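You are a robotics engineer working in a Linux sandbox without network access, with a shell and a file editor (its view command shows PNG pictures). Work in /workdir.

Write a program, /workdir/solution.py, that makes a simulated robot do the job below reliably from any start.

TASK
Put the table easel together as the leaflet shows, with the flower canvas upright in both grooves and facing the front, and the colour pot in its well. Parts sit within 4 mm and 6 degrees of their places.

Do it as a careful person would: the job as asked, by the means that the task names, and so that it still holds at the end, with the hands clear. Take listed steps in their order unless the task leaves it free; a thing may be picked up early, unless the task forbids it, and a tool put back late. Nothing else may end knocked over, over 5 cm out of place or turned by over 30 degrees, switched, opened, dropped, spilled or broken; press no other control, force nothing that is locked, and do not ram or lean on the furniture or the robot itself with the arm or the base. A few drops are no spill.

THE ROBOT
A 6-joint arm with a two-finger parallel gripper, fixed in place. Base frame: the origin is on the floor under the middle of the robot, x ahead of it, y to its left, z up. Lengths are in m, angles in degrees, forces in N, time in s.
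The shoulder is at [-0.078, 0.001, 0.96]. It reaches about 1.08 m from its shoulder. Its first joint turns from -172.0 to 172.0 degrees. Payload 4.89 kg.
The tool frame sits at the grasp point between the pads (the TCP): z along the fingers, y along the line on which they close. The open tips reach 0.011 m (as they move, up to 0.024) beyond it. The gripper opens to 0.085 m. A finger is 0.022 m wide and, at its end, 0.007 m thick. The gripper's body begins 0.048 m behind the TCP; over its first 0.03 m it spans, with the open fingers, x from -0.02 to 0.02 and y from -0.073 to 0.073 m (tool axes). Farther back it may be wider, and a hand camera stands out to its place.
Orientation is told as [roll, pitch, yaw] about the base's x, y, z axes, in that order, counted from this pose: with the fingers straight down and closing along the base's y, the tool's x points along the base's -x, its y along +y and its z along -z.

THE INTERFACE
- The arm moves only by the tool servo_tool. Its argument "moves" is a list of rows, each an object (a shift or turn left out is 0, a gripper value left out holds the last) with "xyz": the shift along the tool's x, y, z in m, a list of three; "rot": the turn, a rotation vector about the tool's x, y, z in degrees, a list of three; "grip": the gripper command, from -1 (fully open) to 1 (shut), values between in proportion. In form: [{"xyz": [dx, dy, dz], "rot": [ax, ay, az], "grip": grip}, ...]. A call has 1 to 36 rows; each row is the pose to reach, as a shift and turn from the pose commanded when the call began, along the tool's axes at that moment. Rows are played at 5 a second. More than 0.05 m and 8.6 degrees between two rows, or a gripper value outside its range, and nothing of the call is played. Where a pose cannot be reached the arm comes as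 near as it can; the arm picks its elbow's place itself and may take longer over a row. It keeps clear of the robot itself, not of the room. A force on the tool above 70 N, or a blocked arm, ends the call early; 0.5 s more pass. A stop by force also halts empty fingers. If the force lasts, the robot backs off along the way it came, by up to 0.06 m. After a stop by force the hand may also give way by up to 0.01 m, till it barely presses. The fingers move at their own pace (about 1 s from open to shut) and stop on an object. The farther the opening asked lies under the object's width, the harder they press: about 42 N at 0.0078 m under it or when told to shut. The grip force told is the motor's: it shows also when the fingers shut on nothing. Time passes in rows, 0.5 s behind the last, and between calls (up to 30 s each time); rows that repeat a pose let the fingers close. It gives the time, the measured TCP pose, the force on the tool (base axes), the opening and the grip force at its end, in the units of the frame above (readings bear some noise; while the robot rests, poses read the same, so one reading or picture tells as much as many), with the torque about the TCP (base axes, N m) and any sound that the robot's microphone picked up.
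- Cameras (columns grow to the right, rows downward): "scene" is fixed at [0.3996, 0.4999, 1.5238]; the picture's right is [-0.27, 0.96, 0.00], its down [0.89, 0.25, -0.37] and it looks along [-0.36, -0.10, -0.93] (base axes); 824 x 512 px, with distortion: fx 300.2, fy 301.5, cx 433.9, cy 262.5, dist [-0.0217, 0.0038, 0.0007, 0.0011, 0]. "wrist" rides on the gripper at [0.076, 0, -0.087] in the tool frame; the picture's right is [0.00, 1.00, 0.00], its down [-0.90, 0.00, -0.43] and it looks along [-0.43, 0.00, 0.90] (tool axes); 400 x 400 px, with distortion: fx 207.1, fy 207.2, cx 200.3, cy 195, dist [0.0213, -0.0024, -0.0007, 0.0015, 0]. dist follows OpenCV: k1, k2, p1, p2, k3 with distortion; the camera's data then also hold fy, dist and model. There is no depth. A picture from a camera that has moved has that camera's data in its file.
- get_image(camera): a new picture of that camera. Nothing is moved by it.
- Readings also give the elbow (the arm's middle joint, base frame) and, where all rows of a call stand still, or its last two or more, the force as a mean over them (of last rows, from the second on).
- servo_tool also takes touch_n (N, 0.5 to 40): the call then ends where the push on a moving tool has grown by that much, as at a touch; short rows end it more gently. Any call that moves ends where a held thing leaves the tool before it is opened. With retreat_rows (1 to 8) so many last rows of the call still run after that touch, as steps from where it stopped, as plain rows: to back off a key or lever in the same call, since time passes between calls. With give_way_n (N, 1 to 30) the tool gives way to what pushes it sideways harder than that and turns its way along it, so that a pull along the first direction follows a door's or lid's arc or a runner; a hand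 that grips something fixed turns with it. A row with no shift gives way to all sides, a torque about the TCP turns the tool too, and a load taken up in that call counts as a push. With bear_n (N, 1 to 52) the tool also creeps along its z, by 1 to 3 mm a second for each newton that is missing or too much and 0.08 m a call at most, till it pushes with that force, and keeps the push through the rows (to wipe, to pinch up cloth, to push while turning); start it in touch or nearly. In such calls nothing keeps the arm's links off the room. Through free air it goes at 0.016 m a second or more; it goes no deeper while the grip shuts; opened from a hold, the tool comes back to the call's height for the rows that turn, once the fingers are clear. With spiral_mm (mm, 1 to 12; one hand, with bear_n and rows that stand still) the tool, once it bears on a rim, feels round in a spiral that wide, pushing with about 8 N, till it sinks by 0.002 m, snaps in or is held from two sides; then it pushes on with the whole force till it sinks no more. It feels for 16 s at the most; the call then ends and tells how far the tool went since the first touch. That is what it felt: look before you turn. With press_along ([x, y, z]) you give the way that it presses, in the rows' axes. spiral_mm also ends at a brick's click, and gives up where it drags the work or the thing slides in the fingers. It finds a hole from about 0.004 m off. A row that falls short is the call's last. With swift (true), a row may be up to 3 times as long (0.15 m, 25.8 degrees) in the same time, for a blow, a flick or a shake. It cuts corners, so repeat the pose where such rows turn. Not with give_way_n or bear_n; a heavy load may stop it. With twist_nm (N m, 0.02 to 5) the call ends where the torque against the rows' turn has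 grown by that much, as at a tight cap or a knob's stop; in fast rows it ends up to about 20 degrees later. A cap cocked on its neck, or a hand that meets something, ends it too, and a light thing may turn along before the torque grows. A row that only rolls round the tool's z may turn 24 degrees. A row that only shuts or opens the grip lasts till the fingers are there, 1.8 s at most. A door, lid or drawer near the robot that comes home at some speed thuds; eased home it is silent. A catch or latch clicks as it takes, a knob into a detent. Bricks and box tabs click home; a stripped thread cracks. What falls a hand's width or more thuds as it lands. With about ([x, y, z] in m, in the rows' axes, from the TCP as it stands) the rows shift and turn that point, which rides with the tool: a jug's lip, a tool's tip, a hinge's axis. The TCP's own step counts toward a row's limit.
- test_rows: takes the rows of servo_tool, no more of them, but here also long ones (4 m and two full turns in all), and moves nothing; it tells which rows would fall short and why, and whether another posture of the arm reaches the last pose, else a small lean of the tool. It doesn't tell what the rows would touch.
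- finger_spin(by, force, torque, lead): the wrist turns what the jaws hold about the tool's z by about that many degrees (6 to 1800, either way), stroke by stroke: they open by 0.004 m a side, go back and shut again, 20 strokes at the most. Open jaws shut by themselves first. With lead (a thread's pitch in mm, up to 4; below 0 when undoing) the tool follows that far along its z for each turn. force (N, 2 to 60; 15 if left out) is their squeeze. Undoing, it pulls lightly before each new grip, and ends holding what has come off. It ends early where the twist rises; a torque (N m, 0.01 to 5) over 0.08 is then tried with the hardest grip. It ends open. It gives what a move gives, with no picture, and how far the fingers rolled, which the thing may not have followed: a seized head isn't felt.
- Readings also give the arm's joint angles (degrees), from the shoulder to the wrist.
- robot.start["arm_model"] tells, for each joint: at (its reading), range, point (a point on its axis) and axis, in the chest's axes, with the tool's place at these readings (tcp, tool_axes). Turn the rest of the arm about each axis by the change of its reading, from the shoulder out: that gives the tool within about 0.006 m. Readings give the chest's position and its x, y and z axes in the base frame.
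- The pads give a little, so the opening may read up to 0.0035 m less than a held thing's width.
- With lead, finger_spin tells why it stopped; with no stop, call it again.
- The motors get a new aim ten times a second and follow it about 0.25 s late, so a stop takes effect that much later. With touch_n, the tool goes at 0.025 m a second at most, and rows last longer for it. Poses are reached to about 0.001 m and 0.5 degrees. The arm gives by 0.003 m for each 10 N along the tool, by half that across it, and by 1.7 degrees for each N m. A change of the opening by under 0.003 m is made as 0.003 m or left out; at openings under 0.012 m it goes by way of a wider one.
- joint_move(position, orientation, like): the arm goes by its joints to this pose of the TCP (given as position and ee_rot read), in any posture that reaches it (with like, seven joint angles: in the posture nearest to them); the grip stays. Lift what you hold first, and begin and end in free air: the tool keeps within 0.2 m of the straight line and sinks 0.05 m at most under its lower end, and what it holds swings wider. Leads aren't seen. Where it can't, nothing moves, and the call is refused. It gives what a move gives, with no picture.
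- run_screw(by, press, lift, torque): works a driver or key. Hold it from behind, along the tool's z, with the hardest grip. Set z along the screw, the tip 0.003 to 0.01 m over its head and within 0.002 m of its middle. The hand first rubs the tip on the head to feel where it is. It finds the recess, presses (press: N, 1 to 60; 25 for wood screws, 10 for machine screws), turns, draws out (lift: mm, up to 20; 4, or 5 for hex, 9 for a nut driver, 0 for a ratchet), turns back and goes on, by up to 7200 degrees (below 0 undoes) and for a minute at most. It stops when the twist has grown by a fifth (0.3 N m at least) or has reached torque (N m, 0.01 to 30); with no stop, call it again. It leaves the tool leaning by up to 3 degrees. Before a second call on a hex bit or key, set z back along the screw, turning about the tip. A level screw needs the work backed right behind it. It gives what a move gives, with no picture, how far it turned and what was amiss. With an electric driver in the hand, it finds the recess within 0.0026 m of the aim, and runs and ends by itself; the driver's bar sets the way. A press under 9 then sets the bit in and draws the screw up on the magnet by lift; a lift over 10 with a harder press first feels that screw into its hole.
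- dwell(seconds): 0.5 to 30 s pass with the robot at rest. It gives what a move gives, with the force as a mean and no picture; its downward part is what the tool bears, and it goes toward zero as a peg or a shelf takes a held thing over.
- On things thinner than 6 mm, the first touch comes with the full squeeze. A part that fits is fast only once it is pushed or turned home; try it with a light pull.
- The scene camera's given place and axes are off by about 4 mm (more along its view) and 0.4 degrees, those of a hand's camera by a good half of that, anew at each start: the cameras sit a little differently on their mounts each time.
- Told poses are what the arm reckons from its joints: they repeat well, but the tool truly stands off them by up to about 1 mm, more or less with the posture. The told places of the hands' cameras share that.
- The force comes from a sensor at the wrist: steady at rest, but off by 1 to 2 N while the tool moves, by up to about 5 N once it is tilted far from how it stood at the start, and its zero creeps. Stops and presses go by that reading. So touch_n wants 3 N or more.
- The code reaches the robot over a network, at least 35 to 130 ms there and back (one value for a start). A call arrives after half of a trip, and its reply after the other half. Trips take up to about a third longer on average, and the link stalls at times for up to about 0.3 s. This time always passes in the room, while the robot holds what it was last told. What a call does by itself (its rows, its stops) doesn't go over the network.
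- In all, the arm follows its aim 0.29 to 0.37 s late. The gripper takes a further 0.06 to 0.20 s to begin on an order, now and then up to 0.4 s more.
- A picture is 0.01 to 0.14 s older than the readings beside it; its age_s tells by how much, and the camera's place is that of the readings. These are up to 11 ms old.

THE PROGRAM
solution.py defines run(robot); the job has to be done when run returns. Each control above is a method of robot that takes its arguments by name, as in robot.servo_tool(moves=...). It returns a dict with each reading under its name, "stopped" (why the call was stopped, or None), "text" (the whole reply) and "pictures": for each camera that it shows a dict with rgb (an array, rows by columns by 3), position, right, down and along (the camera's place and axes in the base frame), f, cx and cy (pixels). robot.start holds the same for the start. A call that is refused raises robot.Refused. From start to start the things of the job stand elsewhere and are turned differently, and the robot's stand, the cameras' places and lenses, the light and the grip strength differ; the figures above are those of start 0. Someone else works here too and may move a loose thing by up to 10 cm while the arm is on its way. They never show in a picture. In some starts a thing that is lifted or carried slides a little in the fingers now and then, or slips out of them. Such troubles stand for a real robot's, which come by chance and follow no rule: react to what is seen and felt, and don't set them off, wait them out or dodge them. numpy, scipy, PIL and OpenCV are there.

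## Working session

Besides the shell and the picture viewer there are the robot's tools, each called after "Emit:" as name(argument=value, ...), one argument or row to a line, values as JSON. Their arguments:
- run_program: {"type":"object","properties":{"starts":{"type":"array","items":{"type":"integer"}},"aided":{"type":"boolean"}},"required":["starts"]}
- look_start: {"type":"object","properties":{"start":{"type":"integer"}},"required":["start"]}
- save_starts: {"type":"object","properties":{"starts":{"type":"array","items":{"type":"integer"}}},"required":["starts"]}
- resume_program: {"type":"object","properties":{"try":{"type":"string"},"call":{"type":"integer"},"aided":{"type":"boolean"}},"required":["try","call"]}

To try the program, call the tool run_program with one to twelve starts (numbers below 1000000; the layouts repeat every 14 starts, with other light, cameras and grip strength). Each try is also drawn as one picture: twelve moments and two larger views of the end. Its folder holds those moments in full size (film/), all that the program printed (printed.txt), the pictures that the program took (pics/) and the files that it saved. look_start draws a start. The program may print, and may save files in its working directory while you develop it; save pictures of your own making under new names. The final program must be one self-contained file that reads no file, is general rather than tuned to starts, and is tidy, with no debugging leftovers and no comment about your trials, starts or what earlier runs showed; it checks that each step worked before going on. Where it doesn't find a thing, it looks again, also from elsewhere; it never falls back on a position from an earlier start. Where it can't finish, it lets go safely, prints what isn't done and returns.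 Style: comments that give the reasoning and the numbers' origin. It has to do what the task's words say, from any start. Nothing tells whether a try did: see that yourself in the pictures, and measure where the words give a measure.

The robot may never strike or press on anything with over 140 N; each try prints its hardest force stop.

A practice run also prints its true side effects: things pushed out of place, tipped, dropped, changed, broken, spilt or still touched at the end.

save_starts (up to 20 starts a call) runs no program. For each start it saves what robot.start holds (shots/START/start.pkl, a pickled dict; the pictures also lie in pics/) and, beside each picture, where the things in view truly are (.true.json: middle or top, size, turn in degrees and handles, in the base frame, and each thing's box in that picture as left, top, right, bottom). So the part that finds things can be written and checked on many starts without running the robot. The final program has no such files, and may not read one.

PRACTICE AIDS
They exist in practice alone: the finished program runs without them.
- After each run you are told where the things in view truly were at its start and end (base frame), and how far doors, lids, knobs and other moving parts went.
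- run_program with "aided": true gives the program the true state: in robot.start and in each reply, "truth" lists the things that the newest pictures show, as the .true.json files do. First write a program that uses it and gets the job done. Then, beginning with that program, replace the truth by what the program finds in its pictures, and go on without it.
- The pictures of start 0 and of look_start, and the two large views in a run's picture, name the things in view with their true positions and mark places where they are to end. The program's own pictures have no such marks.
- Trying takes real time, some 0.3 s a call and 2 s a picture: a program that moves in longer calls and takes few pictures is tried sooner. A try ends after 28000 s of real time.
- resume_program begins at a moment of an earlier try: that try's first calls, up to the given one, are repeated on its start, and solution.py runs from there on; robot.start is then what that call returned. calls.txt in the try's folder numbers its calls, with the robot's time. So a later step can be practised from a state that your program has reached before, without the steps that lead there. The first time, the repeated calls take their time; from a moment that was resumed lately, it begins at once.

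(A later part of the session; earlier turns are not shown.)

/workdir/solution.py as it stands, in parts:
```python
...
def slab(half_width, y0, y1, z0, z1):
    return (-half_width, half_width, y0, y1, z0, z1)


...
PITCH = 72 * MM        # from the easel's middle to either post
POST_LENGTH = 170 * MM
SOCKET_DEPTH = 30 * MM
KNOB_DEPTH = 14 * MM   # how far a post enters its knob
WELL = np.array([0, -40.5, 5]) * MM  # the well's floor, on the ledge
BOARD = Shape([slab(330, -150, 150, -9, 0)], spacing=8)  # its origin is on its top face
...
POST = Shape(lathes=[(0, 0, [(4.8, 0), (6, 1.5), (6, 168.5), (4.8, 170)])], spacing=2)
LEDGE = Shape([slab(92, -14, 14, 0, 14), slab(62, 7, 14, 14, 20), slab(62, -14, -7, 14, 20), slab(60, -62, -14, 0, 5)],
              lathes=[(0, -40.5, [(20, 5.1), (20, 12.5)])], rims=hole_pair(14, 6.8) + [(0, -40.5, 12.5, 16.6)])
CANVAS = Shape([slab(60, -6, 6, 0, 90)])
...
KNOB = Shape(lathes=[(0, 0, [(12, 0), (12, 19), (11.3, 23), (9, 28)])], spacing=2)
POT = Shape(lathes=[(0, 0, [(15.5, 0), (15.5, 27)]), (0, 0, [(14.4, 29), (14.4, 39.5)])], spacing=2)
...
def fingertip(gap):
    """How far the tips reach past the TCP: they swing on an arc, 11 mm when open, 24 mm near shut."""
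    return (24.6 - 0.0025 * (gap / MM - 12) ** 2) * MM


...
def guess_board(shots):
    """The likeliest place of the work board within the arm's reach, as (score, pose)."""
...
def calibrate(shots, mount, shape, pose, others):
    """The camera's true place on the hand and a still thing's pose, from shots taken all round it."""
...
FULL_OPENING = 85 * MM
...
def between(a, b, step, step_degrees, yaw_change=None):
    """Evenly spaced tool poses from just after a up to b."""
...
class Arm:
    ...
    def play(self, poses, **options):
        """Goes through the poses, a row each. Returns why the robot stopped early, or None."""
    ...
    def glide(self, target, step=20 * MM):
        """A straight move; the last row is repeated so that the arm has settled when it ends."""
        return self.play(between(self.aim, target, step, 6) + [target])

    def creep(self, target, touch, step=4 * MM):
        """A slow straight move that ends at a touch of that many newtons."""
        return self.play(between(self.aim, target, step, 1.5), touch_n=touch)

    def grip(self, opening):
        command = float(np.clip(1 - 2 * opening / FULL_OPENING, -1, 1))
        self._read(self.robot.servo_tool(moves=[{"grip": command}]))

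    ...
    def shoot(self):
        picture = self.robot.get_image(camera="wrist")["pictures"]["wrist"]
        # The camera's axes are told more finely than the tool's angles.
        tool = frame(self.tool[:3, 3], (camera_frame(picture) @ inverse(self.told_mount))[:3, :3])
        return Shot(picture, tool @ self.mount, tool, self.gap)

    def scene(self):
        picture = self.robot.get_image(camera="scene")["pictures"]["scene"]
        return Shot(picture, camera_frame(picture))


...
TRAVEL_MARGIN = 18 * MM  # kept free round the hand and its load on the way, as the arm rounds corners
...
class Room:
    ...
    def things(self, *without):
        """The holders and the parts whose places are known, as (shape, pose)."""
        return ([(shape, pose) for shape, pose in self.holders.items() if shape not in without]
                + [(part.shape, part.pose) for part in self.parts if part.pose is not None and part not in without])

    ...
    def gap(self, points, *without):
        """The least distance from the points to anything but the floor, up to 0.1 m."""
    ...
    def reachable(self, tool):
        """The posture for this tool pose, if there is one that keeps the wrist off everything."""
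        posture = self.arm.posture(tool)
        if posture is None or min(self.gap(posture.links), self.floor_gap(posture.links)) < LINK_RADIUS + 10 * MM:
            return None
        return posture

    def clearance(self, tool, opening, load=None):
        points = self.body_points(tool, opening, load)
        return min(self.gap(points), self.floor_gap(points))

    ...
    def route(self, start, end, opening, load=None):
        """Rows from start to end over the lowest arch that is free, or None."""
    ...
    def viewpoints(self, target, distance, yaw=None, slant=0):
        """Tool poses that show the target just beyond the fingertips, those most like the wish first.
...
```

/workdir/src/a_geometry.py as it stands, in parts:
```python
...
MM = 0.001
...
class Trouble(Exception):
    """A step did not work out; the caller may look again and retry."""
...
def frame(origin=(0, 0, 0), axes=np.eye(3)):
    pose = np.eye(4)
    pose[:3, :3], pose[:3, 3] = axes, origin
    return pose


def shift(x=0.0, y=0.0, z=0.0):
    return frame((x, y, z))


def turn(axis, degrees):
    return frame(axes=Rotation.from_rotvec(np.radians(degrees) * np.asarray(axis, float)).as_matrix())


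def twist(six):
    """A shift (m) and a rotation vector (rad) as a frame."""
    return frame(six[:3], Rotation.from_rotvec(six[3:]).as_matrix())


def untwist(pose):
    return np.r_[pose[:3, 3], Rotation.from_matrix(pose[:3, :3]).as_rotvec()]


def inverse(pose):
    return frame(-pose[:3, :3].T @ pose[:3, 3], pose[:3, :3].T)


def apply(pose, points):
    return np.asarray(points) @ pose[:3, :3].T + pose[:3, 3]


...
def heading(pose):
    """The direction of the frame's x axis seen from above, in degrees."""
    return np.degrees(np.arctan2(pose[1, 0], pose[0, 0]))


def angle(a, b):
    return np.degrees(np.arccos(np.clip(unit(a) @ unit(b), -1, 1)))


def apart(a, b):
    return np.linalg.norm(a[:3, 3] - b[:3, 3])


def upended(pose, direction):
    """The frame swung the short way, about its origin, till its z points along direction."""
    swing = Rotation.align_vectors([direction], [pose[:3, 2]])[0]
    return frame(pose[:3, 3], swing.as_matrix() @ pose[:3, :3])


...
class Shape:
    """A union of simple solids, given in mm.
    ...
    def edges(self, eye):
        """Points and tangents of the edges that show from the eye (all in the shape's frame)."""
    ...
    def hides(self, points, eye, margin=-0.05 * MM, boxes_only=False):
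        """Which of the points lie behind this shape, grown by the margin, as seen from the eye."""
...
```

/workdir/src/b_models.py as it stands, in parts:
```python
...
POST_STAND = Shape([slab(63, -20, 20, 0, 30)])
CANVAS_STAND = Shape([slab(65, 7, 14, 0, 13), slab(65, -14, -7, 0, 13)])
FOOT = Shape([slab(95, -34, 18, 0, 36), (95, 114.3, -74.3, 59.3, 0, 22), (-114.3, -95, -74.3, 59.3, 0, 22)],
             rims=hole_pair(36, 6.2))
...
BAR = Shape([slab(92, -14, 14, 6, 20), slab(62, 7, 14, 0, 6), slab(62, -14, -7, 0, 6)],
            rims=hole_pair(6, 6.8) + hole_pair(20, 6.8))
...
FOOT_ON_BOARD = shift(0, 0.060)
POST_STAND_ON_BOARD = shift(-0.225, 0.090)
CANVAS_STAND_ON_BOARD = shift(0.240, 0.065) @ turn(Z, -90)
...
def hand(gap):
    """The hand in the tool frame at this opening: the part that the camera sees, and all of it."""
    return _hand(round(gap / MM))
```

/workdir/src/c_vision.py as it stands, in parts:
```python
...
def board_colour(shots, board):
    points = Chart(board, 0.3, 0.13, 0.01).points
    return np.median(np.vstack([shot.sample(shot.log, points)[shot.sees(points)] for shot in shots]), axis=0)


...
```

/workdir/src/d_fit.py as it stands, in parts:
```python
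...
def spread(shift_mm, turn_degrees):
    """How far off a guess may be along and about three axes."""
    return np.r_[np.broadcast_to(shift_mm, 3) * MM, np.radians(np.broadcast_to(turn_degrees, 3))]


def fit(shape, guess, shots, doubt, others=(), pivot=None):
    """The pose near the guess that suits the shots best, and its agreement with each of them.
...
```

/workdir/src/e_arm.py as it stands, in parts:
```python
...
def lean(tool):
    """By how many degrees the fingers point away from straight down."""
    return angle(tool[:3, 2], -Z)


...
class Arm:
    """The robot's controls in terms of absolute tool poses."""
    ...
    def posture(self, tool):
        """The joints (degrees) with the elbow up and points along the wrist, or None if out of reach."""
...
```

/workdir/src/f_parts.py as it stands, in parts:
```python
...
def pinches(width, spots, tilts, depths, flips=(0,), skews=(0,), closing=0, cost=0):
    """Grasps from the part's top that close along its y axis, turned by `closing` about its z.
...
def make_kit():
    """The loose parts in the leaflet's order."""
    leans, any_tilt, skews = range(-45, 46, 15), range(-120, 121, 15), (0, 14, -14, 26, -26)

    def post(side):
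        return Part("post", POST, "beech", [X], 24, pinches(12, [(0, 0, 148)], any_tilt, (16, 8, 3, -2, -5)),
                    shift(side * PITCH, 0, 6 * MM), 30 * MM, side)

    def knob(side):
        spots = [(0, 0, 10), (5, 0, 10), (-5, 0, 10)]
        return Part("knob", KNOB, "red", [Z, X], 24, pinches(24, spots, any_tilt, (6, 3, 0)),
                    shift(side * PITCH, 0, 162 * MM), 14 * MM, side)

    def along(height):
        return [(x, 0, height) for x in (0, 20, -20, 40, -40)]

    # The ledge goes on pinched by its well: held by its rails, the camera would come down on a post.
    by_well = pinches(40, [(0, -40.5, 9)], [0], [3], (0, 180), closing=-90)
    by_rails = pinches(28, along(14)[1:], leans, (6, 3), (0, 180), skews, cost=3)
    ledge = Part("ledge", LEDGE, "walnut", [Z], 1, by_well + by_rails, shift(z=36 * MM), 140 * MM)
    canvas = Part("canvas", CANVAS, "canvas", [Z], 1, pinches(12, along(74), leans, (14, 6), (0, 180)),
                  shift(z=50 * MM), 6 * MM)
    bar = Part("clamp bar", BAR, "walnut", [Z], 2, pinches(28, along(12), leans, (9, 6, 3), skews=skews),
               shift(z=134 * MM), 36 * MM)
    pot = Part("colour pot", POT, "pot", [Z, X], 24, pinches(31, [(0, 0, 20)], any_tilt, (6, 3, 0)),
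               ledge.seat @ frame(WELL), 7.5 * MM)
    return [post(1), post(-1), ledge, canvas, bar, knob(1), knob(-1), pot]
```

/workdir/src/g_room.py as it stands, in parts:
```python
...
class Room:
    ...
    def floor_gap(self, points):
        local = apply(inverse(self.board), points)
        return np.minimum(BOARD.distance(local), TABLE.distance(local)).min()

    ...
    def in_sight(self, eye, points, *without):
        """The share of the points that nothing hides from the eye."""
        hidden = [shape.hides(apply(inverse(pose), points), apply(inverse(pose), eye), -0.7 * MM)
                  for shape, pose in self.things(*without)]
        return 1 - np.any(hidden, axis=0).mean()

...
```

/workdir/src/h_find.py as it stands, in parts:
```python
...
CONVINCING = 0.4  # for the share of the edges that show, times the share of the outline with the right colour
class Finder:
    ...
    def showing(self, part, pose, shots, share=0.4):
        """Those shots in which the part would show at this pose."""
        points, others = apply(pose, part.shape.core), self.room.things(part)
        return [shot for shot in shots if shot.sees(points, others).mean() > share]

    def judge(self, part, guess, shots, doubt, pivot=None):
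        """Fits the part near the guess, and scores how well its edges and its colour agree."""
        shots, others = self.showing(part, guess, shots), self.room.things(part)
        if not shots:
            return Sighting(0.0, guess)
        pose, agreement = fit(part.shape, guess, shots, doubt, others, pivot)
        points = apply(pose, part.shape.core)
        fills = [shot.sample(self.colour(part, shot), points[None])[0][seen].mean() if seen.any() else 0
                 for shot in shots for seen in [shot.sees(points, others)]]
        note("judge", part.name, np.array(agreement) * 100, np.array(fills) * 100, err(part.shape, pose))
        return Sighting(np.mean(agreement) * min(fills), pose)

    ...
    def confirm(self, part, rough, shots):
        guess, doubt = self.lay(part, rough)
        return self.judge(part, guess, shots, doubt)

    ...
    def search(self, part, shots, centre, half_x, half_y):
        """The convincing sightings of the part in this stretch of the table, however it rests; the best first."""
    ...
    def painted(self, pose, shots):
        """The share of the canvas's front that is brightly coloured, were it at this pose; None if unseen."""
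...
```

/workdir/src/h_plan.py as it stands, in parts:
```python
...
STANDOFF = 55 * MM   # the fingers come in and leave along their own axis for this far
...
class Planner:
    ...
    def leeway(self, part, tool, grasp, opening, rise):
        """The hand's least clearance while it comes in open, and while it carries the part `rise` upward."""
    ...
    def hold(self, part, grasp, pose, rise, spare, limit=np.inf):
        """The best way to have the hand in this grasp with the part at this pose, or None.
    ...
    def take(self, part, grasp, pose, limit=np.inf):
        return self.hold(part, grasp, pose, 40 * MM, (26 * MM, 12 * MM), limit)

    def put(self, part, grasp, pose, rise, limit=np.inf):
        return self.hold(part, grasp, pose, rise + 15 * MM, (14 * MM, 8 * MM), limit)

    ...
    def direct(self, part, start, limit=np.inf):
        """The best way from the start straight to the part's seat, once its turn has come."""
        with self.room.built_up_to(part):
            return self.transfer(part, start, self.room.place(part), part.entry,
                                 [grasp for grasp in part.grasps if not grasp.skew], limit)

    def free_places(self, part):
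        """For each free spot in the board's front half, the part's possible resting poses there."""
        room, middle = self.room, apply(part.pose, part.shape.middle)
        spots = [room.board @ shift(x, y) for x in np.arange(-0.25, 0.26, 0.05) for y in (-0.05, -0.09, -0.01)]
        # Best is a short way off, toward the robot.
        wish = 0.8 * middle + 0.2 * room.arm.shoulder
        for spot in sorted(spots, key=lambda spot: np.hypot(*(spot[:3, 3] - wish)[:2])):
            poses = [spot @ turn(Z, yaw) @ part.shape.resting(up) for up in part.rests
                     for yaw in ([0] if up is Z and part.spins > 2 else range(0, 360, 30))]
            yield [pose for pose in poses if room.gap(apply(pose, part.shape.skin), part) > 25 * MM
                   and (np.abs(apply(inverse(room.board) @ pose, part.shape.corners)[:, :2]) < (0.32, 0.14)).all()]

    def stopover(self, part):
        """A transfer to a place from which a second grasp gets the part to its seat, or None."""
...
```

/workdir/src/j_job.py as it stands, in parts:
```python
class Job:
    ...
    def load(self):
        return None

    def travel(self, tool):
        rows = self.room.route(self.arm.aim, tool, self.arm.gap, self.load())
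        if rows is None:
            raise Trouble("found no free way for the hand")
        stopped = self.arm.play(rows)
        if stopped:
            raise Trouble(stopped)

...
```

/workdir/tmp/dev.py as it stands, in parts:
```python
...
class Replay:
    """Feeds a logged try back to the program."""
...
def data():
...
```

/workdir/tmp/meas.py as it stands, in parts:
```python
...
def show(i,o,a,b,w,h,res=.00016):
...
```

```bash
cd /workdir && cat > tmp/t11.py <<'E'
exec(open('tmp/dev.py').read())
D=data()
run='011_start16';S,T,B=D[run]
arm=Arm(Replay(run))
room=Room(arm);room.board=B;foot=B@FOOT_ON_BOARD;room.holders={FOOT:foot,POST_STAND:B@POST_STAND_ON_BOARD,CANVAS_STAND:B@CANVAS_STAND_ON_BOARD}
pl=Planner(room)
p=room.parts[4];t=[t for t in T if 'bar' in t['name']][0]
guess=frame(t['centre'])@turn(Z,t['yaw'])@frame(-p.shape.middle)
p.pose,ag=fit(BAR,guess,S[12:14],spread((3,3,3),(6,6,3)));print(p.pose,ag,angle(p.pose[:3,2],Z))
for x in (0,-20,-40,-55,-75):
 for sk in (12,16,20,24,28):
  for tilt in (0,15,-15):
   for dep in (6,3):
    g=pinches(28,[(x,0,12)],[tilt],[dep],skews=[-sk])[0]
    g2=pinches(28,[(x,0,12)],[tilt],[dep],skews=[sk])[0]
    for g in (g,g2):
      for sp in (0,180):
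        tool=p.pose@turn(Z,sp)@g.tool;po=arm.posture(tool)
        if po: print(x,g.skew,tilt,dep,sp,tool[:3,3],round(lean(tool)),round(tool[2,1],2),np.round(po[:3]),round(pl.leeway(p,tool,g,g.width+.012,.04)*1000,1),round(room.floor_gap(apply(tool,hand(g.width+.012)[1].skin))*1000,1))
E
python3 tmp/t11.py | head -90; for s in 2 16 30 44 58; do grep -ho '"name": "clamp bar"[^}]*' shots/$s/pics/*.true.json 2>/dev/null | head -1 | cut -c1-150; done; grep -i "bar" runs/005_start2/*.txt | head -3
```

```text
[[-0.424 -0.889  0.174  0.785]
 [ 0.902 -0.431 -0.004  0.644]
 [ 0.079  0.155  0.985  0.744]
 [ 0.     0.     0.     1.   ]] [0.9586690433138862, 0.9686132604772458] 10.03345970966485
0 -20 0 6 0 [0.785 0.641 0.774] 12 -0.19 [ 33.  15. -82.] 0.0 -3.5
0 20 0 6 180 [0.785 0.641 0.774] 12 0.19 [33. 15. 98.] 0.0 -3.5
0 -20 0 3 0 [0.784 0.64  0.777] 12 -0.19 [ 33.  15. -82.] 0.0 -0.6
0 20 0 3 180 [0.784 0.64  0.777] 12 0.19 [33. 15. 98.] 0.0 -0.6
0 20 15 6 180 [0.787 0.637 0.773] 22 0.19 [29. 26. 94.] 0.0 -4.2
0 20 15 3 180 [0.787 0.636 0.776] 22 0.19 [29. 27. 94.] 0.0 -3.3
0 -20 -15 6 0 [0.787 0.637 0.773] 22 -0.19 [ 29.  26. -86.] 0.0 -4.2
0 -20 -15 3 0 [0.787 0.636 0.776] 22 -0.19 [ 29.  27. -86.] 0.0 -3.3
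0 -24 0 6 0 [0.783 0.64  0.773] 16 -0.26 [ 33.  27. -81.] 0.0 -4.5
0 24 0 6 180 [0.783 0.64  0.773] 16 0.26 [33. 27. 99.] 0.0 -4.5
0 -24 0 3 0 [0.783 0.64  0.776] 16 -0.26 [ 33.  27. -81.] 0.0 -2.4
0 24 0 3 180 [0.783 0.64  0.776] 16 0.26 [33. 27. 99.] 0.0 -2.4
0 24 15 6 180 [0.786 0.636 0.772] 25 0.26 [29. 34. 95.] 0.0 -4.2
0 24 15 3 180 [0.785 0.635 0.775] 25 0.26 [29. 35. 95.] 0.0 -3.9
0 -24 -15 6 0 [0.786 0.636 0.772] 25 -0.26 [ 29.  34. -85.] 0.0 -4.2
0 -24 -15 3 0 [0.785 0.635 0.775] 25 -0.26 [ 29.  35. -85.] 0.0 -3.9
0 -28 0 6 0 [0.782 0.64  0.773] 20 -0.33 [ 33.  35. -81.] 0.0 -4.4
0 28 0 6 180 [0.782 0.64  0.773] 20 0.33 [33. 35. 99.] 0.0 -4.4
0 -28 0 3 0 [0.782 0.639 0.776] 20 -0.33 [ 33.  35. -81.] 0.0 -4.2
0 28 0 3 180 [0.782 0.639 0.776] 20 0.33 [33. 35. 99.] 0.0 -4.2
0 -28 15 6 0 [0.781 0.644 0.773] 21 -0.33 [ 37.  22. -77.] 0.0 -4.4
0 28 15 6 180 [0.785 0.636 0.772] 27 0.33 [29. 41. 95.] 0.0 -4.3
0 -28 15 3 0 [0.779 0.644 0.776] 21 -0.33 [ 37.  22. -76.] 0.0 -4.3
0 28 15 3 180 [0.784 0.634 0.775] 27 0.33 [29. 41. 95.] 0.0 -4.0
0 -28 -15 6 0 [0.785 0.636 0.772] 27 -0.33 [ 29.  41. -85.] 0.0 -4.3
0 28 -15 6 180 [0.781 0.644 0.773] 21 0.33 [ 37.  22. 103.] 0.0 -4.4
0 -28 -15 3 0 [0.784 0.634 0.775] 27 -0.33 [ 29.  41. -85.] 0.0 -4.0
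0 28 -15 3 180 [0.779 0.644 0.776] 21 0.33 [ 37.  22. 104.] 0.0 -4.3
-20 -16 -15 6 0 [0.796 0.619 0.771] 21 -0.12 [ 27.  17. -87.] 0.0 -2.2
-20 -16 -15 3 0 [0.796 0.618 0.774] 21 -0.12 [ 27.  18. -87.] 0.0 -1.2
-20 -20 0 6 0 [0.793 0.623 0.772] 12 -0.19 [ 32.  20. -83.] 0.0 -3.8
-20 -20 0 3 0 [0.793 0.622 0.775] 12 -0.19 [ 32.  20. -83.] 0.0 -1.4
-20 20 15 6 180 [0.778 0.655 0.774] 22 0.19 [30. 23. 96.] 0.0 -4.5
-20 20 15 3 180 [0.778 0.654 0.777] 22 0.19 [30. 24. 96.] 0.0 -1.7
-20 -20 -15 6 0 [0.795 0.619 0.771] 22 -0.19 [ 27.  29. -87.] 0.0 -3.9
-20 -20 -15 3 0 [0.795 0.618 0.774] 22 -0.19 [ 27.  29. -87.] 0.0 -1.5
-20 -24 0 6 0 [0.792 0.622 0.772] 16 -0.26 [ 32.  30. -83.] 0.0 -4.1
-20 24 0 6 180 [0.775 0.658 0.775] 16 0.26 [ 34.  23. 100.] 0.0 -3.8
-20 -24 0 3 0 [0.791 0.622 0.775] 16 -0.26 [ 32.  31. -83.] 0.0 -3.2
-20 24 0 3 180 [0.774 0.658 0.778] 16 0.26 [ 34.  24. 100.] 0.0 -0.9
-20 -24 15 6 0 [0.79  0.627 0.772] 18 -0.26 [ 36.  15. -78.] 0.0 -2.2
-20 24 15 6 180 [0.777 0.654 0.774] 25 0.26 [30. 32. 96.] 0.0 -4.4
-20 -24 15 3 0 [0.789 0.627 0.774] 18 -0.26 [ 36.  15. -78.] 0.0 -4.1
-20 24 15 3 180 [0.777 0.653 0.777] 25 0.26 [30. 33. 96.] 0.0 -3.5
-20 -24 -15 6 0 [0.794 0.618 0.771] 25 -0.26 [ 27.  36. -87.] 0.0 -4.0
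-20 -24 -15 3 0 [0.794 0.617 0.774] 25 -0.26 [ 27.  37. -87.] 0.0 -3.1
-20 -28 0 6 0 [0.791 0.622 0.771] 20 -0.33 [ 32.  37. -82.] 0.0 -3.3
-20 28 0 6 180 [0.774 0.658 0.775] 20 0.33 [ 34.  32. 100.] 0.0 -4.4
-20 -28 0 3 0 [0.79  0.621 0.774] 20 -0.33 [ 32.  38. -82.] 0.0 -4.5
-20 28 0 3 180 [0.773 0.657 0.777] 20 0.33 [ 34.  32. 100.] 0.0 -2.7
-20 -28 15 6 0 [0.789 0.626 0.771] 21 -0.33 [ 36.  26. -78.] 0.0 -3.1
-20 28 15 6 180 [0.776 0.654 0.774] 27 0.33 [30. 39. 96.] 0.0 -4.4
-20 -28 15 3 0 [0.788 0.626 0.774] 21 -0.33 [ 36.  27. -78.] 0.0 -3.1
-20 28 15 3 180 [0.776 0.653 0.776] 27 0.33 [30. 39. 96.] 0.0 -4.0
-20 -28 -15 6 0 [0.793 0.618 0.771] 27 -0.33 [ 27.  42. -86.] 0.0 -4.0
-20 28 -15 6 180 [0.772 0.662 0.774] 21 0.33 [ 39.  15. 105.] 0.0 -4.4
-20 -28 -15 3 0 [0.793 0.616 0.773] 27 -0.33 [ 27.  43. -86.] 0.0 -3.1
-20 28 -15 3 180 [0.771 0.662 0.777] 21 0.33 [ 39.  16. 105.] 0.0 -3.6
-40 -16 -15 6 0 [0.805 0.601 0.77 ] 21 -0.12 [ 26.  20. -89.] 0.0 -0.1
-40 -16 -15 3 0 [0.805 0.6   0.773] 21 -0.12 [ 26.  21. -89.] 57.3 2.1
-40 -20 0 6 0 [0.802 0.605 0.771] 12 -0.19 [ 30.  24. -84.] 0.0 0.5
-40 -20 0 3 0 [0.801 0.604 0.774] 12 -0.19 [ 30.  24. -84.] 0.0 0.1
-40 20 15 6 180 [0.77  0.673 0.776] 22 0.19 [31. 20. 97.] 0.0 -2.9
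-40 20 15 3 180 [0.77  0.672 0.779] 22 0.19 [31. 20. 97.] 0.0 -0.1
-40 -20 -15 6 0 [0.804 0.601 0.77 ] 22 -0.19 [ 26.  31. -88.] 0.0 -0.3
-40 -20 -15 3 0 [0.804 0.599 0.772] 22 -0.19 [ 26.  31. -88.] 0.0 0.8
-40 -24 0 6 0 [0.8   0.604 0.77 ] 16 -0.26 [ 30.  33. -84.] 0.0 -0.0
-40 24 0 6 180 [0.767 0.676 0.777] 16 0.26 [ 35.  18. 101.] 0.0 -2.2
-40 -24 0 3 0 [0.8   0.604 0.773] 16 -0.26 [ 30.  33. -84.] 0.0 0.5
-40 24 0 3 180 [0.766 0.676 0.779] 16 0.26 [ 35.  19. 101.] 0.0 0.7
-40 -24 15 6 0 [0.799 0.609 0.77 ] 18 -0.26 [ 35.  21. -79.] 0.0 -0.5
-40 24 15 6 180 [0.769 0.672 0.776] 25 0.26 [31. 29. 97.] 0.0 -4.4
-40 -24 15 3 0 [0.798 0.609 0.773] 18 -0.26 [ 35.  21. -79.] 0.0 0.0
-40 24 15 3 180 [0.768 0.671 0.778] 25 0.26 [31. 30. 97.] 0.0 -1.9
-40 -24 -15 6 0 [0.803 0.6   0.769] 25 -0.26 [ 26.  38. -88.] 0.0 -2.0
-40 -24 -15 3 0 [0.802 0.599 0.772] 25 -0.26 [ 26.  38. -88.] 0.0 -0.1
-40 -28 0 6 0 [0.799 0.604 0.77 ] 20 -0.33 [ 31.  40. -83.] 0.0 -1.2
-40 28 0 6 180 [0.765 0.676 0.776] 20 0.33 [ 36.  28. 101.] 0.0 -3.9
-40 -28 0 3 0 [0.799 0.603 0.773] 20 -0.33 [ 31.  40. -83.] 0.0 0.9
-40 28 0 3 180 [0.765 0.675 0.779] 20 0.33 [ 36.  29. 101.] 0.0 -1.1
-40 -28 15 6 0 [0.798 0.608 0.77 ] 21 -0.33 [ 35.  30. -79.] 0.0 -2.1
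-40 28 15 6 180 [0.768 0.672 0.775] 27 0.33 [31. 36. 98.] 0.0 -4.4
-40 -28 15 3 0 [0.796 0.608 0.772] 21 -0.33 [ 35.  30. -79.] 0.0 -0.4
-40 28 15 3 180 [0.767 0.671 0.778] 27 0.33 [31. 37. 98.] 0.0 -3.7
-40 -28 -15 6 0 [0.801 0.6   0.769] 27 -0.33 [ 26.  44. -88.] 0.0 -3.6
-40 -28 -15 3 0 [0.801 0.598 0.772] 27 -0.33 [ 26.  44. -88.] 0.0 -1.0
"name": "clamp bar", "centre": [0.785, 0.643, 0.757], "size": [0.184, 0.028, 0.02], "yaw": 116.0, "tilt": 11, "foot_top_z": [0.738, 0.777], "box": [22
"name": "clamp bar", "centre": [0.785, 0.643, 0.757], "size": [0.184, 0.028, 0.02], "yaw": 116.0, "tilt": 11, "foot_top_z": [0.738, 0.777], "box": [55
"name": "clamp bar", "centre": [0.785, 0.643, 0.757], "size": [0.184, 0.028, 0.02], "yaw": 116.0, "tilt": 11, "foot_top_z": [0.738, 0.777], "box": [36
"name": "clamp bar", "centre": [0.785, 0.643, 0.757], "size": [0.184, 0.028, 0.02], "yaw": 116.0, "tilt": 11, "foot_top_z": [0.738, 0.777], "box": [45
"name": "clamp bar", "centre": [0.785, 0.643, 0.757], "size": [0.184, 0.028, 0.02], "yaw": 116.0, "tilt": 11, "foot_top_z": [0.738, 0.777], "box": [36Exception ignored on flushing sys.stdout:
BrokenPipeError: [Errno 32] Broken pipe
```

```bash
cd /workdir && python3 - <<'E'
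def sub(path,old,new):
    s=open(path).read(); assert s.count(old)==1,(path,old,s.count(old)); open(path,'w').write(s.replace(old,new))
sub('src/f_parts.py','(0, 14, -14, 26, -26)','(0, 12, -12, 18, -18, 26, -26)')
sub('src/f_parts.py','for x in (0, 20, -20, 40, -40)]','for x in (0, 18, -18, 36, -36, 50, -50)]')
sub('src/h_plan.py','''            poses = [spot @ turn(Z, yaw)''','''            poses = [spot @ shift(z=3 * MM) @ turn(Z, yaw)''')
E
git init -q 2>/dev/null; rm src/j_job.py
cat > src/i_look.py <<'E'


# ----------------------------------------------------------------------------
# Looking about with the hand camera
# ----------------------------------------------------------------------------

# Views of the whole table, as (x, y, bearing) in the board's frame. The later sweeps look into what the first one hides.
SWEEPS = [[(-0.27, 0.02, 90), (0, 0.02, 90), (0.24, 0.02, 90)],
          [(0.3, 0.08, 30), (0.05, 0.12, 0), (-0.1, 0.12, 180), (-0.35, 0.08, 150)],
          [(-0.45, 0.1, 90), (-0.15, 0.15, -90), (0.1, 0.15, -90), (0.4, -0.05, 0)]]
# Views all round the foot, as (distance, bearing, slant). They tell a shifted camera from a turned one.
CALIBRATION_VIEWS = [(0.17, 90, 0), (0.2, 0, 15), (0.33, -90, 0), (0.17, -90, -15), (0.2, 180, 0), (0.25, 90, 30)]
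NEARBY = 0.14  # someone may move a thing by 0.1 m


class Lookout:
    """Keeps the room's model true to what the cameras show."""

    def __init__(self, arm, room):
        self.arm, self.room = arm, room
        self.finder = None

    def look(self, target, distance, bearing, slant=0, part=None):
        """A shot of the target; with a part, from where little hides that part. The bearing counts on the board."""
        room = self.room
        tools = list(itertools.islice(room.viewpoints(target, distance, heading(room.board) + bearing, slant),
                                      40 if part else 3))
        if part:
            points = apply(part.pose, part.shape.core)
            tools.sort(key=lambda tool: -min(0.8, room.in_sight(apply(tool, self.arm.mount[:3, 3]), points, part)))
        for tool in tools[:3]:
            if room.route(self.arm.aim, tool):
                room.travel(tool)
                return self.arm.shoot()
        raise Trouble("found no place to look from")

    def survey(self, sweep):
        return [self.look(apply(self.room.board, [x, y, 0]), 0.42, bearing) for x, y, bearing in sweep]

    def first_glances(self):
        """Shots that might show the board: from where the arm stands, then from higher up and to either side."""
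        arm = self.arm
        shots = [arm.scene(), arm.shoot()]
        yield shots
        high = shift(z=0.15) @ arm.aim
        for swing in (0, -30, -60, 30, 60):
            tool = frame(arm.shoulder) @ turn(Z, swing) @ frame(-arm.shoulder) @ high
            if arm.posture(tool) and not arm.glide(tool):
                shots += [arm.scene(), arm.shoot()]
                yield shots

    def find_board(self):
        """Measures the board and its three holders, and returns the shots that show them."""
        room = self.room
        for shots in self.first_glances():
            for _ in range(2):
                score, room.board = guess_board(shots)
                if score < 0.35:
                    break
                # Till the kit has been found, the hand keeps above its tallest part.
                room.holders = {Shape([slab(400, -200, 200, 0, 190)], spacing=500): room.board}
                shots = self.survey(SWEEPS[0])
                room.board, agreement = fit(BOARD, guess_board(shots)[1], shots, spread((8, 8, 4), (0.1, 0.1, 2)))
                foot, seen = fit(FOOT, room.board @ FOOT_ON_BOARD, shots, spread((5, 5, 1), (0.1, 0.1, 2)))
                note("board", score, np.array(agreement) * 100, np.array(seen) * 100, err(FOOT, foot))
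                if np.mean(agreement) > 0.6 and np.mean(seen) > 0.5:
                    room.holders = {FOOT: foot}
                    self.place_stands()
                    self.finder = Finder(room, board_colour(shots, room.board))
                    return shots
        raise Trouble("the work board with the easel's foot is not to be seen")

    def place_stands(self):
        """The foot and the stands are fixed to the board, so that the foot tells where they all are."""
        room = self.room
        room.board = room.holders[FOOT] @ inverse(FOOT_ON_BOARD)
        room.holders[POST_STAND] = room.board @ POST_STAND_ON_BOARD
        room.holders[CANVAS_STAND] = room.board @ CANVAS_STAND_ON_BOARD

    def take_stock(self):
        """Finds the board and all the parts, and calibrates the hand camera on the foot."""
        room, arm = self.room, self.arm
        shots = self.find_board()
        for part in room.parts:
            found = self.finder.search(part, shots, room.board[:3, 3] + 0.05 * room.board[:3, 1], 0.55, 0.26)
            part.pose = found[0].pose if found else None
        top = apply(room.holders[FOOT], 36 * MM * Z)
        shots += [self.look(top, *view) for view in CALIBRATION_VIEWS]
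        arm.mount, room.holders[FOOT] = calibrate(shots, arm.mount, FOOT, room.holders[FOOT], room.things(FOOT))
        note("calibrated", untwist(inverse(arm.told_mount) @ arm.mount) * 1000, err(FOOT, room.holders[FOOT]))
        self.place_stands()
        self.refresh(shots[:3])

    def refresh(self, shots, *without):
        """Follows up the loose parts that ought to show in the shots."""
        for part in self.room.parts:
            if part.pose is not None and not part.seated and part not in without:
                clear = self.finder.showing(part, part.pose, shots, 0.8)
                found = clear and self.nearby(part, clear)
                if found:
                    part.pose = found.pose

    def nearby(self, part, shots):
        """A sighting of the part where it was last seen, or else not far from there, or None."""
        sighting = self.finder.confirm(part, part.pose, shots)
        if sighting.score > CONVINCING:
            return sighting
        reach = NEARBY + part.shape.radius
        found = self.finder.search(part, shots, apply(part.pose, part.shape.middle), reach, reach)
        return found[0] if found else None

    def leads(self, part):
        """Places where the part may be: where it was last seen, then wherever new surveys show its like."""
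        if part.pose is not None:
            yield part.pose
        for sweep in SWEEPS:
            shots, board = self.survey(sweep), self.room.board
            self.refresh(shots, part)
            for sighting in self.finder.search(part, shots, board[:3, 3] + 0.05 * board[:3, 1], 0.6, 0.28)[:2]:
                yield sighting.pose

    def locate(self, part):
        """Measures a loose part from two sides, and returns these shots."""
        for part.pose in self.leads(part):
            for _ in range(2):
                middle = apply(part.pose, part.shape.middle)
                bearing = np.degrees(np.arctan2(*(middle - self.arm.shoulder)[1::-1])) - heading(self.room.board)
                shots = [self.look(middle, 0.18 + part.shape.radius, bearing + swing, 15, part) for swing in (-40, 40)]
                sighting = self.nearby(part, shots)
                if sighting is None:
                    break
                part.pose = sighting.pose
                if np.linalg.norm(apply(part.pose, part.shape.middle) - middle) < 30 * MM:
                    self.refresh(shots, part)
                    return shots
        part.pose = None
        raise Trouble(f"the {part.name} is not to be found")

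    def measure_seated(self, part, shots):
        """Fits a part that has been set on the easel, allowing for the play that it has there."""
        if part.shape is POST:
            # It rocks about the middle of its socket.
            pivot, doubt = part.pose @ shift(z=SOCKET_DEPTH / 2), spread((0.3, 0.3, 2), (1, 1, 0.01))
        else:
            pivot, doubt = None, spread((2, 1.5, 3), (1, 1, 1.5))
        return self.finder.judge(part, part.pose, shots, doubt, pivot)

    def inspect(self):
        """Measures the easel from two sides. Returns the parts on it that are not in their places, and the shots."""
        room = self.room
        middle = apply(room.holders[FOOT], [0, 0, 0.115])
        shots = [self.look(middle, 0.25, bearing, 45) for bearing in (55, 125)]
        foot, agreement = fit(FOOT, room.holders[FOOT], shots, spread((2, 2, 0.5), (0.05, 0.05, 0.7)), room.things(FOOT))
        note("foot", np.array(agreement) * 100, err(FOOT, foot))
        moved = foot @ inverse(room.holders[FOOT])
        room.holders[FOOT] = foot
        self.place_stands()
        amiss = []
        for part in room.parts:
            if part.seated:
                part.pose = moved @ part.pose
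                sighting = self.measure_seated(part, shots)
                part.pose = sighting.pose
                if sighting.score < 0.6 * CONVINCING or not in_place(part, room.place(part)):
                    amiss.append(part)
        return amiss, shots


def in_place(part, place):
    """Whether the part is well within the 4 mm and 6 degrees that the task allows."""
    error = inverse(place) @ part.pose
    off = np.linalg.norm(apply(error, part.shape.middle) - part.shape.middle)
    turned = abs((heading(error) + 180 / part.spins) % (360 / part.spins) - 180 / part.spins) if part.spins <= 2 else 0
    note("in place?", part.name, (apply(error, part.shape.middle) - part.shape.middle) * 1000, angle(error[:3, 2], Z), turned)
    return off < 3.5 * MM and max(angle(error[:3, 2], Z), turned) < 5
E
cat > src/j_hand.py <<'E'


# ----------------------------------------------------------------------------
# Taking, fitting and letting go
# ----------------------------------------------------------------------------

HOVER = 10 * MM     # above the first contact, where the hold is measured for the last time
FINE = 1 * MM       # rows this short keep a touch gentle, as the arm stops 0.3 s late
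COARSE = 4 * MM
# Sideways offsets to try when a part lands on a rim. The holes catch what is within 1.1 mm of their middle.
POKES = sorted((np.array([i + j % 2 / 2, j * 0.87, 0]) * 1.5 * MM for i in range(-3, 3) for j in range(-2, 3)),
               key=np.linalg.norm)[:19]


class Handler:
    def __init__(self, arm, room, lookout):
        self.arm, self.room, self.lookout = arm, room, lookout
        self.held = None    # the part in the fingers
        self.taken = None   # the hold that it was taken with

    @property
    def in_hand(self):
        return self.room.load[1]

    def carried(self):
        """The held part's pose in the room."""
        return self.arm.tool @ self.in_hand

    def pick(self, part, hold, shots):
        arm, room, finder = self.arm, self.room, self.lookout.finder
        arm.grip(hold.opening)
        room.travel(hold.tool @ shift(z=-STANDOFF))
        # Someone may have moved it while the arm was on its way.
        shot = arm.shoot()
        sighting = finder.confirm(part, part.pose, [shot])
        drift = np.linalg.norm(apply(sighting.pose, part.shape.middle) - apply(part.pose, part.shape.middle))
        if finder.showing(part, part.pose, [shot]) and (sighting.score < 0.6 * CONVINCING or drift > 5 * MM):
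            raise Trouble(f"the {part.name} is no longer where it was")
        pose = finder.confirm(part, part.pose, shots + [shot]).pose
        tool = pose @ inverse(part.pose) @ hold.tool
        part.pose = pose
        arm.glide(tool @ shift(z=-STANDOFF), COARSE)
        if arm.creep(tool, 6) and apart(arm.tool, tool) > 2 * MM:
            raise Trouble(f"the fingers met something on their way to the {part.name}")
        arm.grip(0)
        # The pads give, and a skewed hand spans the part's edges.
        if not -3.5 * MM < arm.gap - hold.grasp.width < (7 if hold.grasp.skew else 2.5) * MM:
            arm.grip(hold.opening)
            raise Trouble(f"the fingers did not get the {part.name}")
        # Closing centres the part between the pads.
        in_hand = inverse(tool) @ part.pose if hold.grasp.skew else inverse(hold.grasp.tool)
        self.held, self.taken, room.load = part, hold._replace(tool=arm.tool), (part.shape, in_hand)
        part.pose, part.seated = None, False
        self.lift()

    def lift(self):
        """Straight up, till the load is out of whatever it stood in."""
        arm, room = self.arm, self.room
        rise = 25 * MM
        while rise < 0.18 and room.reachable(shift(z=rise + 10 * MM) @ arm.aim):
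            if room.gap(apply(shift(z=rise) @ self.carried(), self.held.shape.skin)) > 10 * MM:
                break
            rise += 10 * MM
        if arm.creep(shift(z=rise) @ arm.aim, 25):
            raise Trouble(f"the {self.held.name} did not come up")

    def check_hold(self):
        """Measures how the part sits in the fingers, as it may have slid."""
        arm, part, grasp = self.arm, self.held, self.taken.grasp
        if arm.gap < grasp.width - 5 * MM:
            raise Trouble(f"the {part.name} slipped out of the fingers")
        shot = arm.shoot()
        # Flat pads leave the part free only to slide between them and to swing about the closing line.
        doubt = spread((4, 0.7, 5), (0.7 + abs(grasp.skew) / 2, 5, 3 if part.shape is LEDGE else 0.7))
        pivot = shot.tool @ shift(z=fingertip(grasp.width) - 8 * MM)
        sighting = self.lookout.finder.judge(part, shot.tool @ self.in_hand, [shot], doubt, pivot, in_front=True)
        note("hold", sighting.score, untwist(inverse(shot.tool) @ sighting.pose @ grasp.tool) * ([1000] * 3 + [57.3] * 3))
        if sighting.score < 0.6 * CONVINCING:
            raise Trouble(f"the {part.name} does not sit in the fingers as it should")
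        self.room.load = (part.shape, inverse(shot.tool) @ sighting.pose)

    def release(self, opening, pose=None):
        """Opens the fingers and draws them back. The part is taken to stay where it is, or at the given pose."""
        self.held.pose = self.carried() if pose is None else pose
        self.arm.grip(max(opening, self.arm.gap + 6 * MM))
        self.held, self.room.load = None, None
        self.back_off()

    def back_off(self):
        self.arm.creep(self.arm.aim @ shift(z=-STANDOFF), 15, 5 * MM)

    def set_down(self, put):
        """Stands the held part on the board, away from its seat."""
        arm, part = self.arm, self.held
        self.check_hold()
        goal = put.tool @ inverse(put.grasp.tool)
        tool = put.tool if put.grasp.skew else goal @ inverse(self.in_hand)
        self.room.travel(shift(z=25 * MM) @ tool)
        rows = between(arm.aim, shift(z=5 * MM) @ tool, COARSE, 1)
        if not arm.play(rows + between(rows[-1], shift(z=-15 * MM) @ tool, FINE, 1), touch_n=4):
            raise Trouble(f"the {part.name} did not come down on the board")
        self.release(put.opening)

    def target(self, part):
        """The part's seat, going by the parts that it rests on as they were measured."""
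        room, place = self.room, self.room.place(part)
        if part.shape is KNOB:
            return frame(apply(room.part(POST, part.side).pose, (POST_LENGTH - KNOB_DEPTH) * Z), place[:3, :3])
        if part.shape is POT:
            return frame(apply(room.part(LEDGE).pose, WELL), place[:3, :3])
        if part.shape in (CANVAS, BAR):
            # The canvas has to line up with the ledge's groove, and the bar's groove with the canvas's top.
            under, top = (room.part(LEDGE), 17 * MM) if part.shape is CANVAS else (room.part(CANVAS), 87 * MM)
            offset = inverse(place) @ under.pose @ shift(z=top)
            return place @ shift(y=offset[1, 3]) @ turn(Z, heading(offset))
        return place

    def way_in(self, part):
        """The part's poses, close together, from the hover to a little below its seat."""
        seat = self.target(part)

        def above(height):
            return shift(z=height) @ seat

        if part.shape in (LEDGE, BAR):
            # The posts rock in their sockets, so their tops are caught one by one, with the part held askew.
            tops = {side: apply(self.room.part(POST, side).pose, POST_LENGTH * Z) for side in (1, -1)}
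            askew = turn(Z, np.degrees(np.arctan2(*(tops[1] - tops[-1])[1::-1]))) @ turn(Y, 2.5)
            drop, mouth = 2 * PITCH * np.sin(np.radians(2.5)), part.shape.rims[0, 2]

            def over(side, depth):
                return frame(tops[side] - depth * Z) @ askew @ shift(-side * PITCH, 0, -mouth)

            legs = [(over(1, -HOVER), FINE), (over(1, 4 * MM), FINE), (over(-1, 4 * MM - drop), FINE),
                    (over(-1, 4 * MM), FINE), (above(part.entry - 22 * MM), 2 * MM), (above(10 * MM), COARSE)]
        else:
            legs = [(above(part.entry + HOVER), FINE), (above(max(part.entry - 4 * MM, 6 * MM)), FINE),
                    (above(5 * MM), 2 * MM)]
        legs.append((above(-8 * MM), FINE))
        return [legs[0][0]] + [pose for (a, _), (b, step) in zip(legs, legs[1:]) for pose in line(a, b, step)]

    def insert(self, part, put):
        """Brings the held part to its seat by feel. Where it lands on a rim, it tries a little to the side."""
        arm, room = self.arm, self.room
        spin = turn(Z, heading(inverse(room.place(part)) @ put.tool @ inverse(put.grasp.tool)))
        way, bottom = [pose @ spin for pose in self.way_in(part)], self.target(part)[2, 3]
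        self.check_hold()
        room.travel(shift(z=10 * MM) @ way[0] @ inverse(self.in_hand))
        arm.glide(way[0] @ inverse(self.in_hand))
        pokes = [y * MM * Y for y in (0, 1, -1, 2, -2, 3, -3)] if part.shape is CANVAS else POKES
        for poke in pokes:
            self.check_hold()
            aside, level = frame(room.board[:3, :3] @ poke), self.carried()[2, 3]
            rows = [aside @ pose @ inverse(self.in_hand) for pose in way if pose[2, 3] < level + FINE / 2]
            # A knob is a push fit; everything else slides home by its weight.
            stopped = arm.play(between(arm.aim, rows[0], FINE, 1) + rows, touch_n=15 if part.shape is KNOB else 4)
            height = self.carried()[2, 3] - bottom
            note("poke", poke * 1000, "height", height * 1000, arm.force)
            if arm.gap < put.grasp.width - 5 * MM or not stopped:
                raise Trouble(f"the {part.name} met nothing at its seat")
            if height < 3 * MM or part.shape is KNOB and height < part.entry - 4 * MM:
                self.release(put.opening, self.target(part) @ spin @ shift(z=max(height, 0)))
                part.seated = True
                return
            arm.glide(shift(z=5 * MM) @ arm.aim)
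        raise Trouble(f"the {part.name} would not go into its seat")

    def recover(self):
        """After trouble: empties the hand, with care, and draws it clear."""
        arm, room = self.arm, self.room
        if self.held and arm.gap > self.taken.grasp.width - 5 * MM:
            with contextlib.suppress(Trouble):
                self.lift()
                room.travel(shift(z=self.held.entry * (self.held.shape is POST) + 25 * MM) @ self.taken.tool)
                arm.creep(shift(z=-3 * MM) @ self.taken.tool, 4, 2 * MM)
            self.release(self.taken.opening)
        else:
            self.held, room.load = None, None
            if room.clearance(arm.aim) < TRAVEL_MARGIN:
                self.back_off()
E
cat > src/k_job.py <<'E'


# ----------------------------------------------------------------------------
# The job
# ----------------------------------------------------------------------------

ATTEMPTS = 5  # for each part


class Job:
    def __init__(self, robot):
        self.arm = Arm(robot)
        self.room = Room(self.arm)
        self.lookout = Lookout(self.arm, self.room)
        self.planner = Planner(self.room)
        self.handler = Handler(self.arm, self.room, self.lookout)

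    def mount(self, part):
        """Takes the part to its seat, by way of a free spot on the board if one grasp can't do it."""
        for _ in range(3):
            self.arm.grip(FULL_OPENING)
            shots = self.lookout.locate(part)
            if part.shape is CANVAS:
                note("painted", self.lookout.finder.painted(part.pose, shots), self.lookout.finder.painted(part.pose @ turn(Z, 180), shots))
            transfer = self.planner.direct(part, part.pose)
            if transfer:
                note("direct", transfer.cost, lean(transfer.take.tool), lean(transfer.put.tool))
                self.handler.pick(part, transfer.take, shots)
                self.handler.insert(part, transfer.put)
                return
            transfer = self.planner.stopover(part)
            if transfer is None:
                break
            note("stopover", transfer.cost, lean(transfer.take.tool), lean(transfer.put.tool), transfer.take.grasp.skew)
            self.handler.pick(part, transfer.take, shots)
            self.handler.set_down(transfer.put)
        raise Trouble(f"no grasp gets the {part.name} to its seat")

    def run(self):
        self.lookout.take_stock()
        for part in self.room.parts:
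            for _ in range(ATTEMPTS):
                note("=====", part.name, part.side)
                try:
                    self.mount(part)
                    self.arm.grip(FULL_OPENING)
                    amiss, shots = self.lookout.inspect()
                    if amiss:
                        print("amiss:", [p.name for p in amiss])
                    break
                except Trouble as trouble:
                    print(f"{part.name}: {trouble}")
                    self.handler.recover()
            else:
                return


def run(robot):
    Job(robot).run()
E
python3 - <<'E'
def sub(path,old,new):
    s=open(path).read(); assert s.count(old)==1,(path,old,s.count(old)); open(path,'w').write(s.replace(old,new))
sub('/workdir/src/a_geometry.py','''def upended(''','''def line(a, b, step):
    """Evenly spaced frames from just after a up to b."""
    count, change = max(1, int(np.ceil(apart(a, b) / step))), untwist(inverse(a) @ b)
    return [a @ twist(change * k / count) for k in range(1, count + 1)]


def upended(''')
sub('/workdir/src/h_find.py','''    def judge(self, part, guess, shots, doubt, pivot=None):''','''    def judge(self, part, guess, shots, doubt, pivot=None, in_front=False):''')
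sub('/workdir/src/h_find.py','''        shots, others = self.showing(part, guess, shots), self.room.things(part)
''','''        shots, others = (shots, []) if in_front else (self.showing(part, guess, shots), self.room.things(part))
''')
E
cat > build.py <<'E'
import glob,sys,re
s=''.join(open(f).read() for f in sorted(glob.glob('/workdir/src/*.py')))
if 'dev' in sys.argv: s+=open('/workdir/tmp/hook.py').read()
else: s=re.sub(r'(?m)^ *note\(.*\n','',s)
compile(s,'solution.py','exec')
open('/workdir/solution.py','w').write(s); print(len(s.split('\n')),'lines')
E
cat >> tmp/hook.py <<'E'


TRUTH = None
def err(shape, pose):
    """Offset of an estimate from the nearest true thing of its kind, in mm."""
    name = {POST: "post", KNOB: "knob", LEDGE: "ledge", CANVAS: "canvas", BAR: "bar", POT: "pot", FOOT: "foot"}[shape]
    m = apply(pose, shape.middle)
    if shape is FOOT: m = apply(pose, [0, -0.0075, 0.018])
    c = [t for t in TRUTH or [] if t["name"].split()[-1] == name]
    s = "at %s tilt %.1f yaw %.1f" % (m * 1000, angle(pose[:3, 2], Z), heading(pose))
    if c:
        t = min(c, key=lambda t: np.linalg.norm(m - t["centre"]))
        s += " ERR %s true tilt %s yaw %s" % ((m - t["centre"]) * 1000, t["tilt"], t["yaw"])
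    return s
E
cat >> tmp/dev.py <<'E'
def note(*a): pass
def err(*a): pass
E
python3 build.py dev && python3 tmp/t9.py 2>&1 | grep -E "start16|start23|Error|line"
```

```text
1558 lines
start16 | post c0.0 l0/0 o26 | post c0.0 l0/0 o26 | edge c1.3 l0/0 o26 | nvas c1.5 l14/14 o26 |  bar VIA[200. -90.] c13.5 l9/17 o12 skew-18 c0.1 l0/0 o26 | knob c0.8 l0/0 o26 | knob VIA[-200.  -10.] c2.5 l15/15 o26 c7.4 l44/45 o26 9s |  pot c1.8 l14/14 o26
start23 | post c0.0 l0/0 o26 | post c0.0 l0/0 o26 | edge c1.4 l0/0 o26 | nvas VIA[-100.  -50.] c4.9 l29/29 o26 c0.1 l0/0 o26 2s |  bar c0.1 l0/0 o26 | knob c0.8 l0/0 o26 | knob VIA[-200.  -10.] c5.4 l21/15 o26 c7.5 l44/45 o26 9s |  pot c1.9 l14/14 o26
```

Emit:
run_program(
  starts=[1],
  aided=true,
)

```text
start 1: the program ran to its end; ended at 644 s after 318 calls; force stops 1, the hardest at 85 N; side effects: none; picture: runs/012_start1/film.png
truly, at the start (base frame, m): easel post middle [0.305, 0.527, 0.834], turned 0.0 degrees; post knob middle [0.122, 0.365, 0.754], turned 95.0 degrees; easel post middle [0.235, 0.527, 0.834], turned 0.0 degrees; post knob middle [0.313, 0.616, 0.754], turned 66.0 degrees; easel ledge middle [0.254, 0.349, 0.759], turned 108.0 degrees; flower canvas middle [0.735, 0.502, 0.794], turned -90.0 degrees; clamp bar middle [0.761, 0.353, 0.759], turned -5.0 degrees; sealed colour pot middle [0.495, 0.347, 0.769], turned 0.0 degrees; easel work board middle [0.495, 0.437, 0.759], turned 0.0 degrees; easel foot middle [0.495, 0.489, 0.767], turned 0.0 degrees
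truly, at the end (base frame, m): easel post middle [0.422, 0.521, 0.875], turned 48.0 degrees; post knob middle [0.329, 0.413, 0.882], turned 102.0 degrees; easel post middle [0.291, 0.459, 0.816], turned 32.0 degrees; post knob middle [0.441, 0.475, 0.954], turned 13.0 degrees; easel ledge middle [0.445, 0.492, 0.788], turned 106.0 degrees; flower canvas middle [0.246, 0.578, 0.771], turned 90.0 degrees; clamp bar middle [0.354, 0.495, 0.833], turned 36.0 degrees; sealed colour pot middle [0.495, 0.347, 0.769], turned 0.0 degrees; easel foot middle [0.356, 0.499, 0.788], turned 50.0 degrees; easel work board middle [0.495, 0.437, 0.759], turned 0.0 degrees
amiss: ['clamp bar', 'knob']
knob: the knob met nothing at its seat
knob: the knob is not to be found
knob: the knob is not to be found
knob: the knob is not to be found
knob: the knob is not to be found
```

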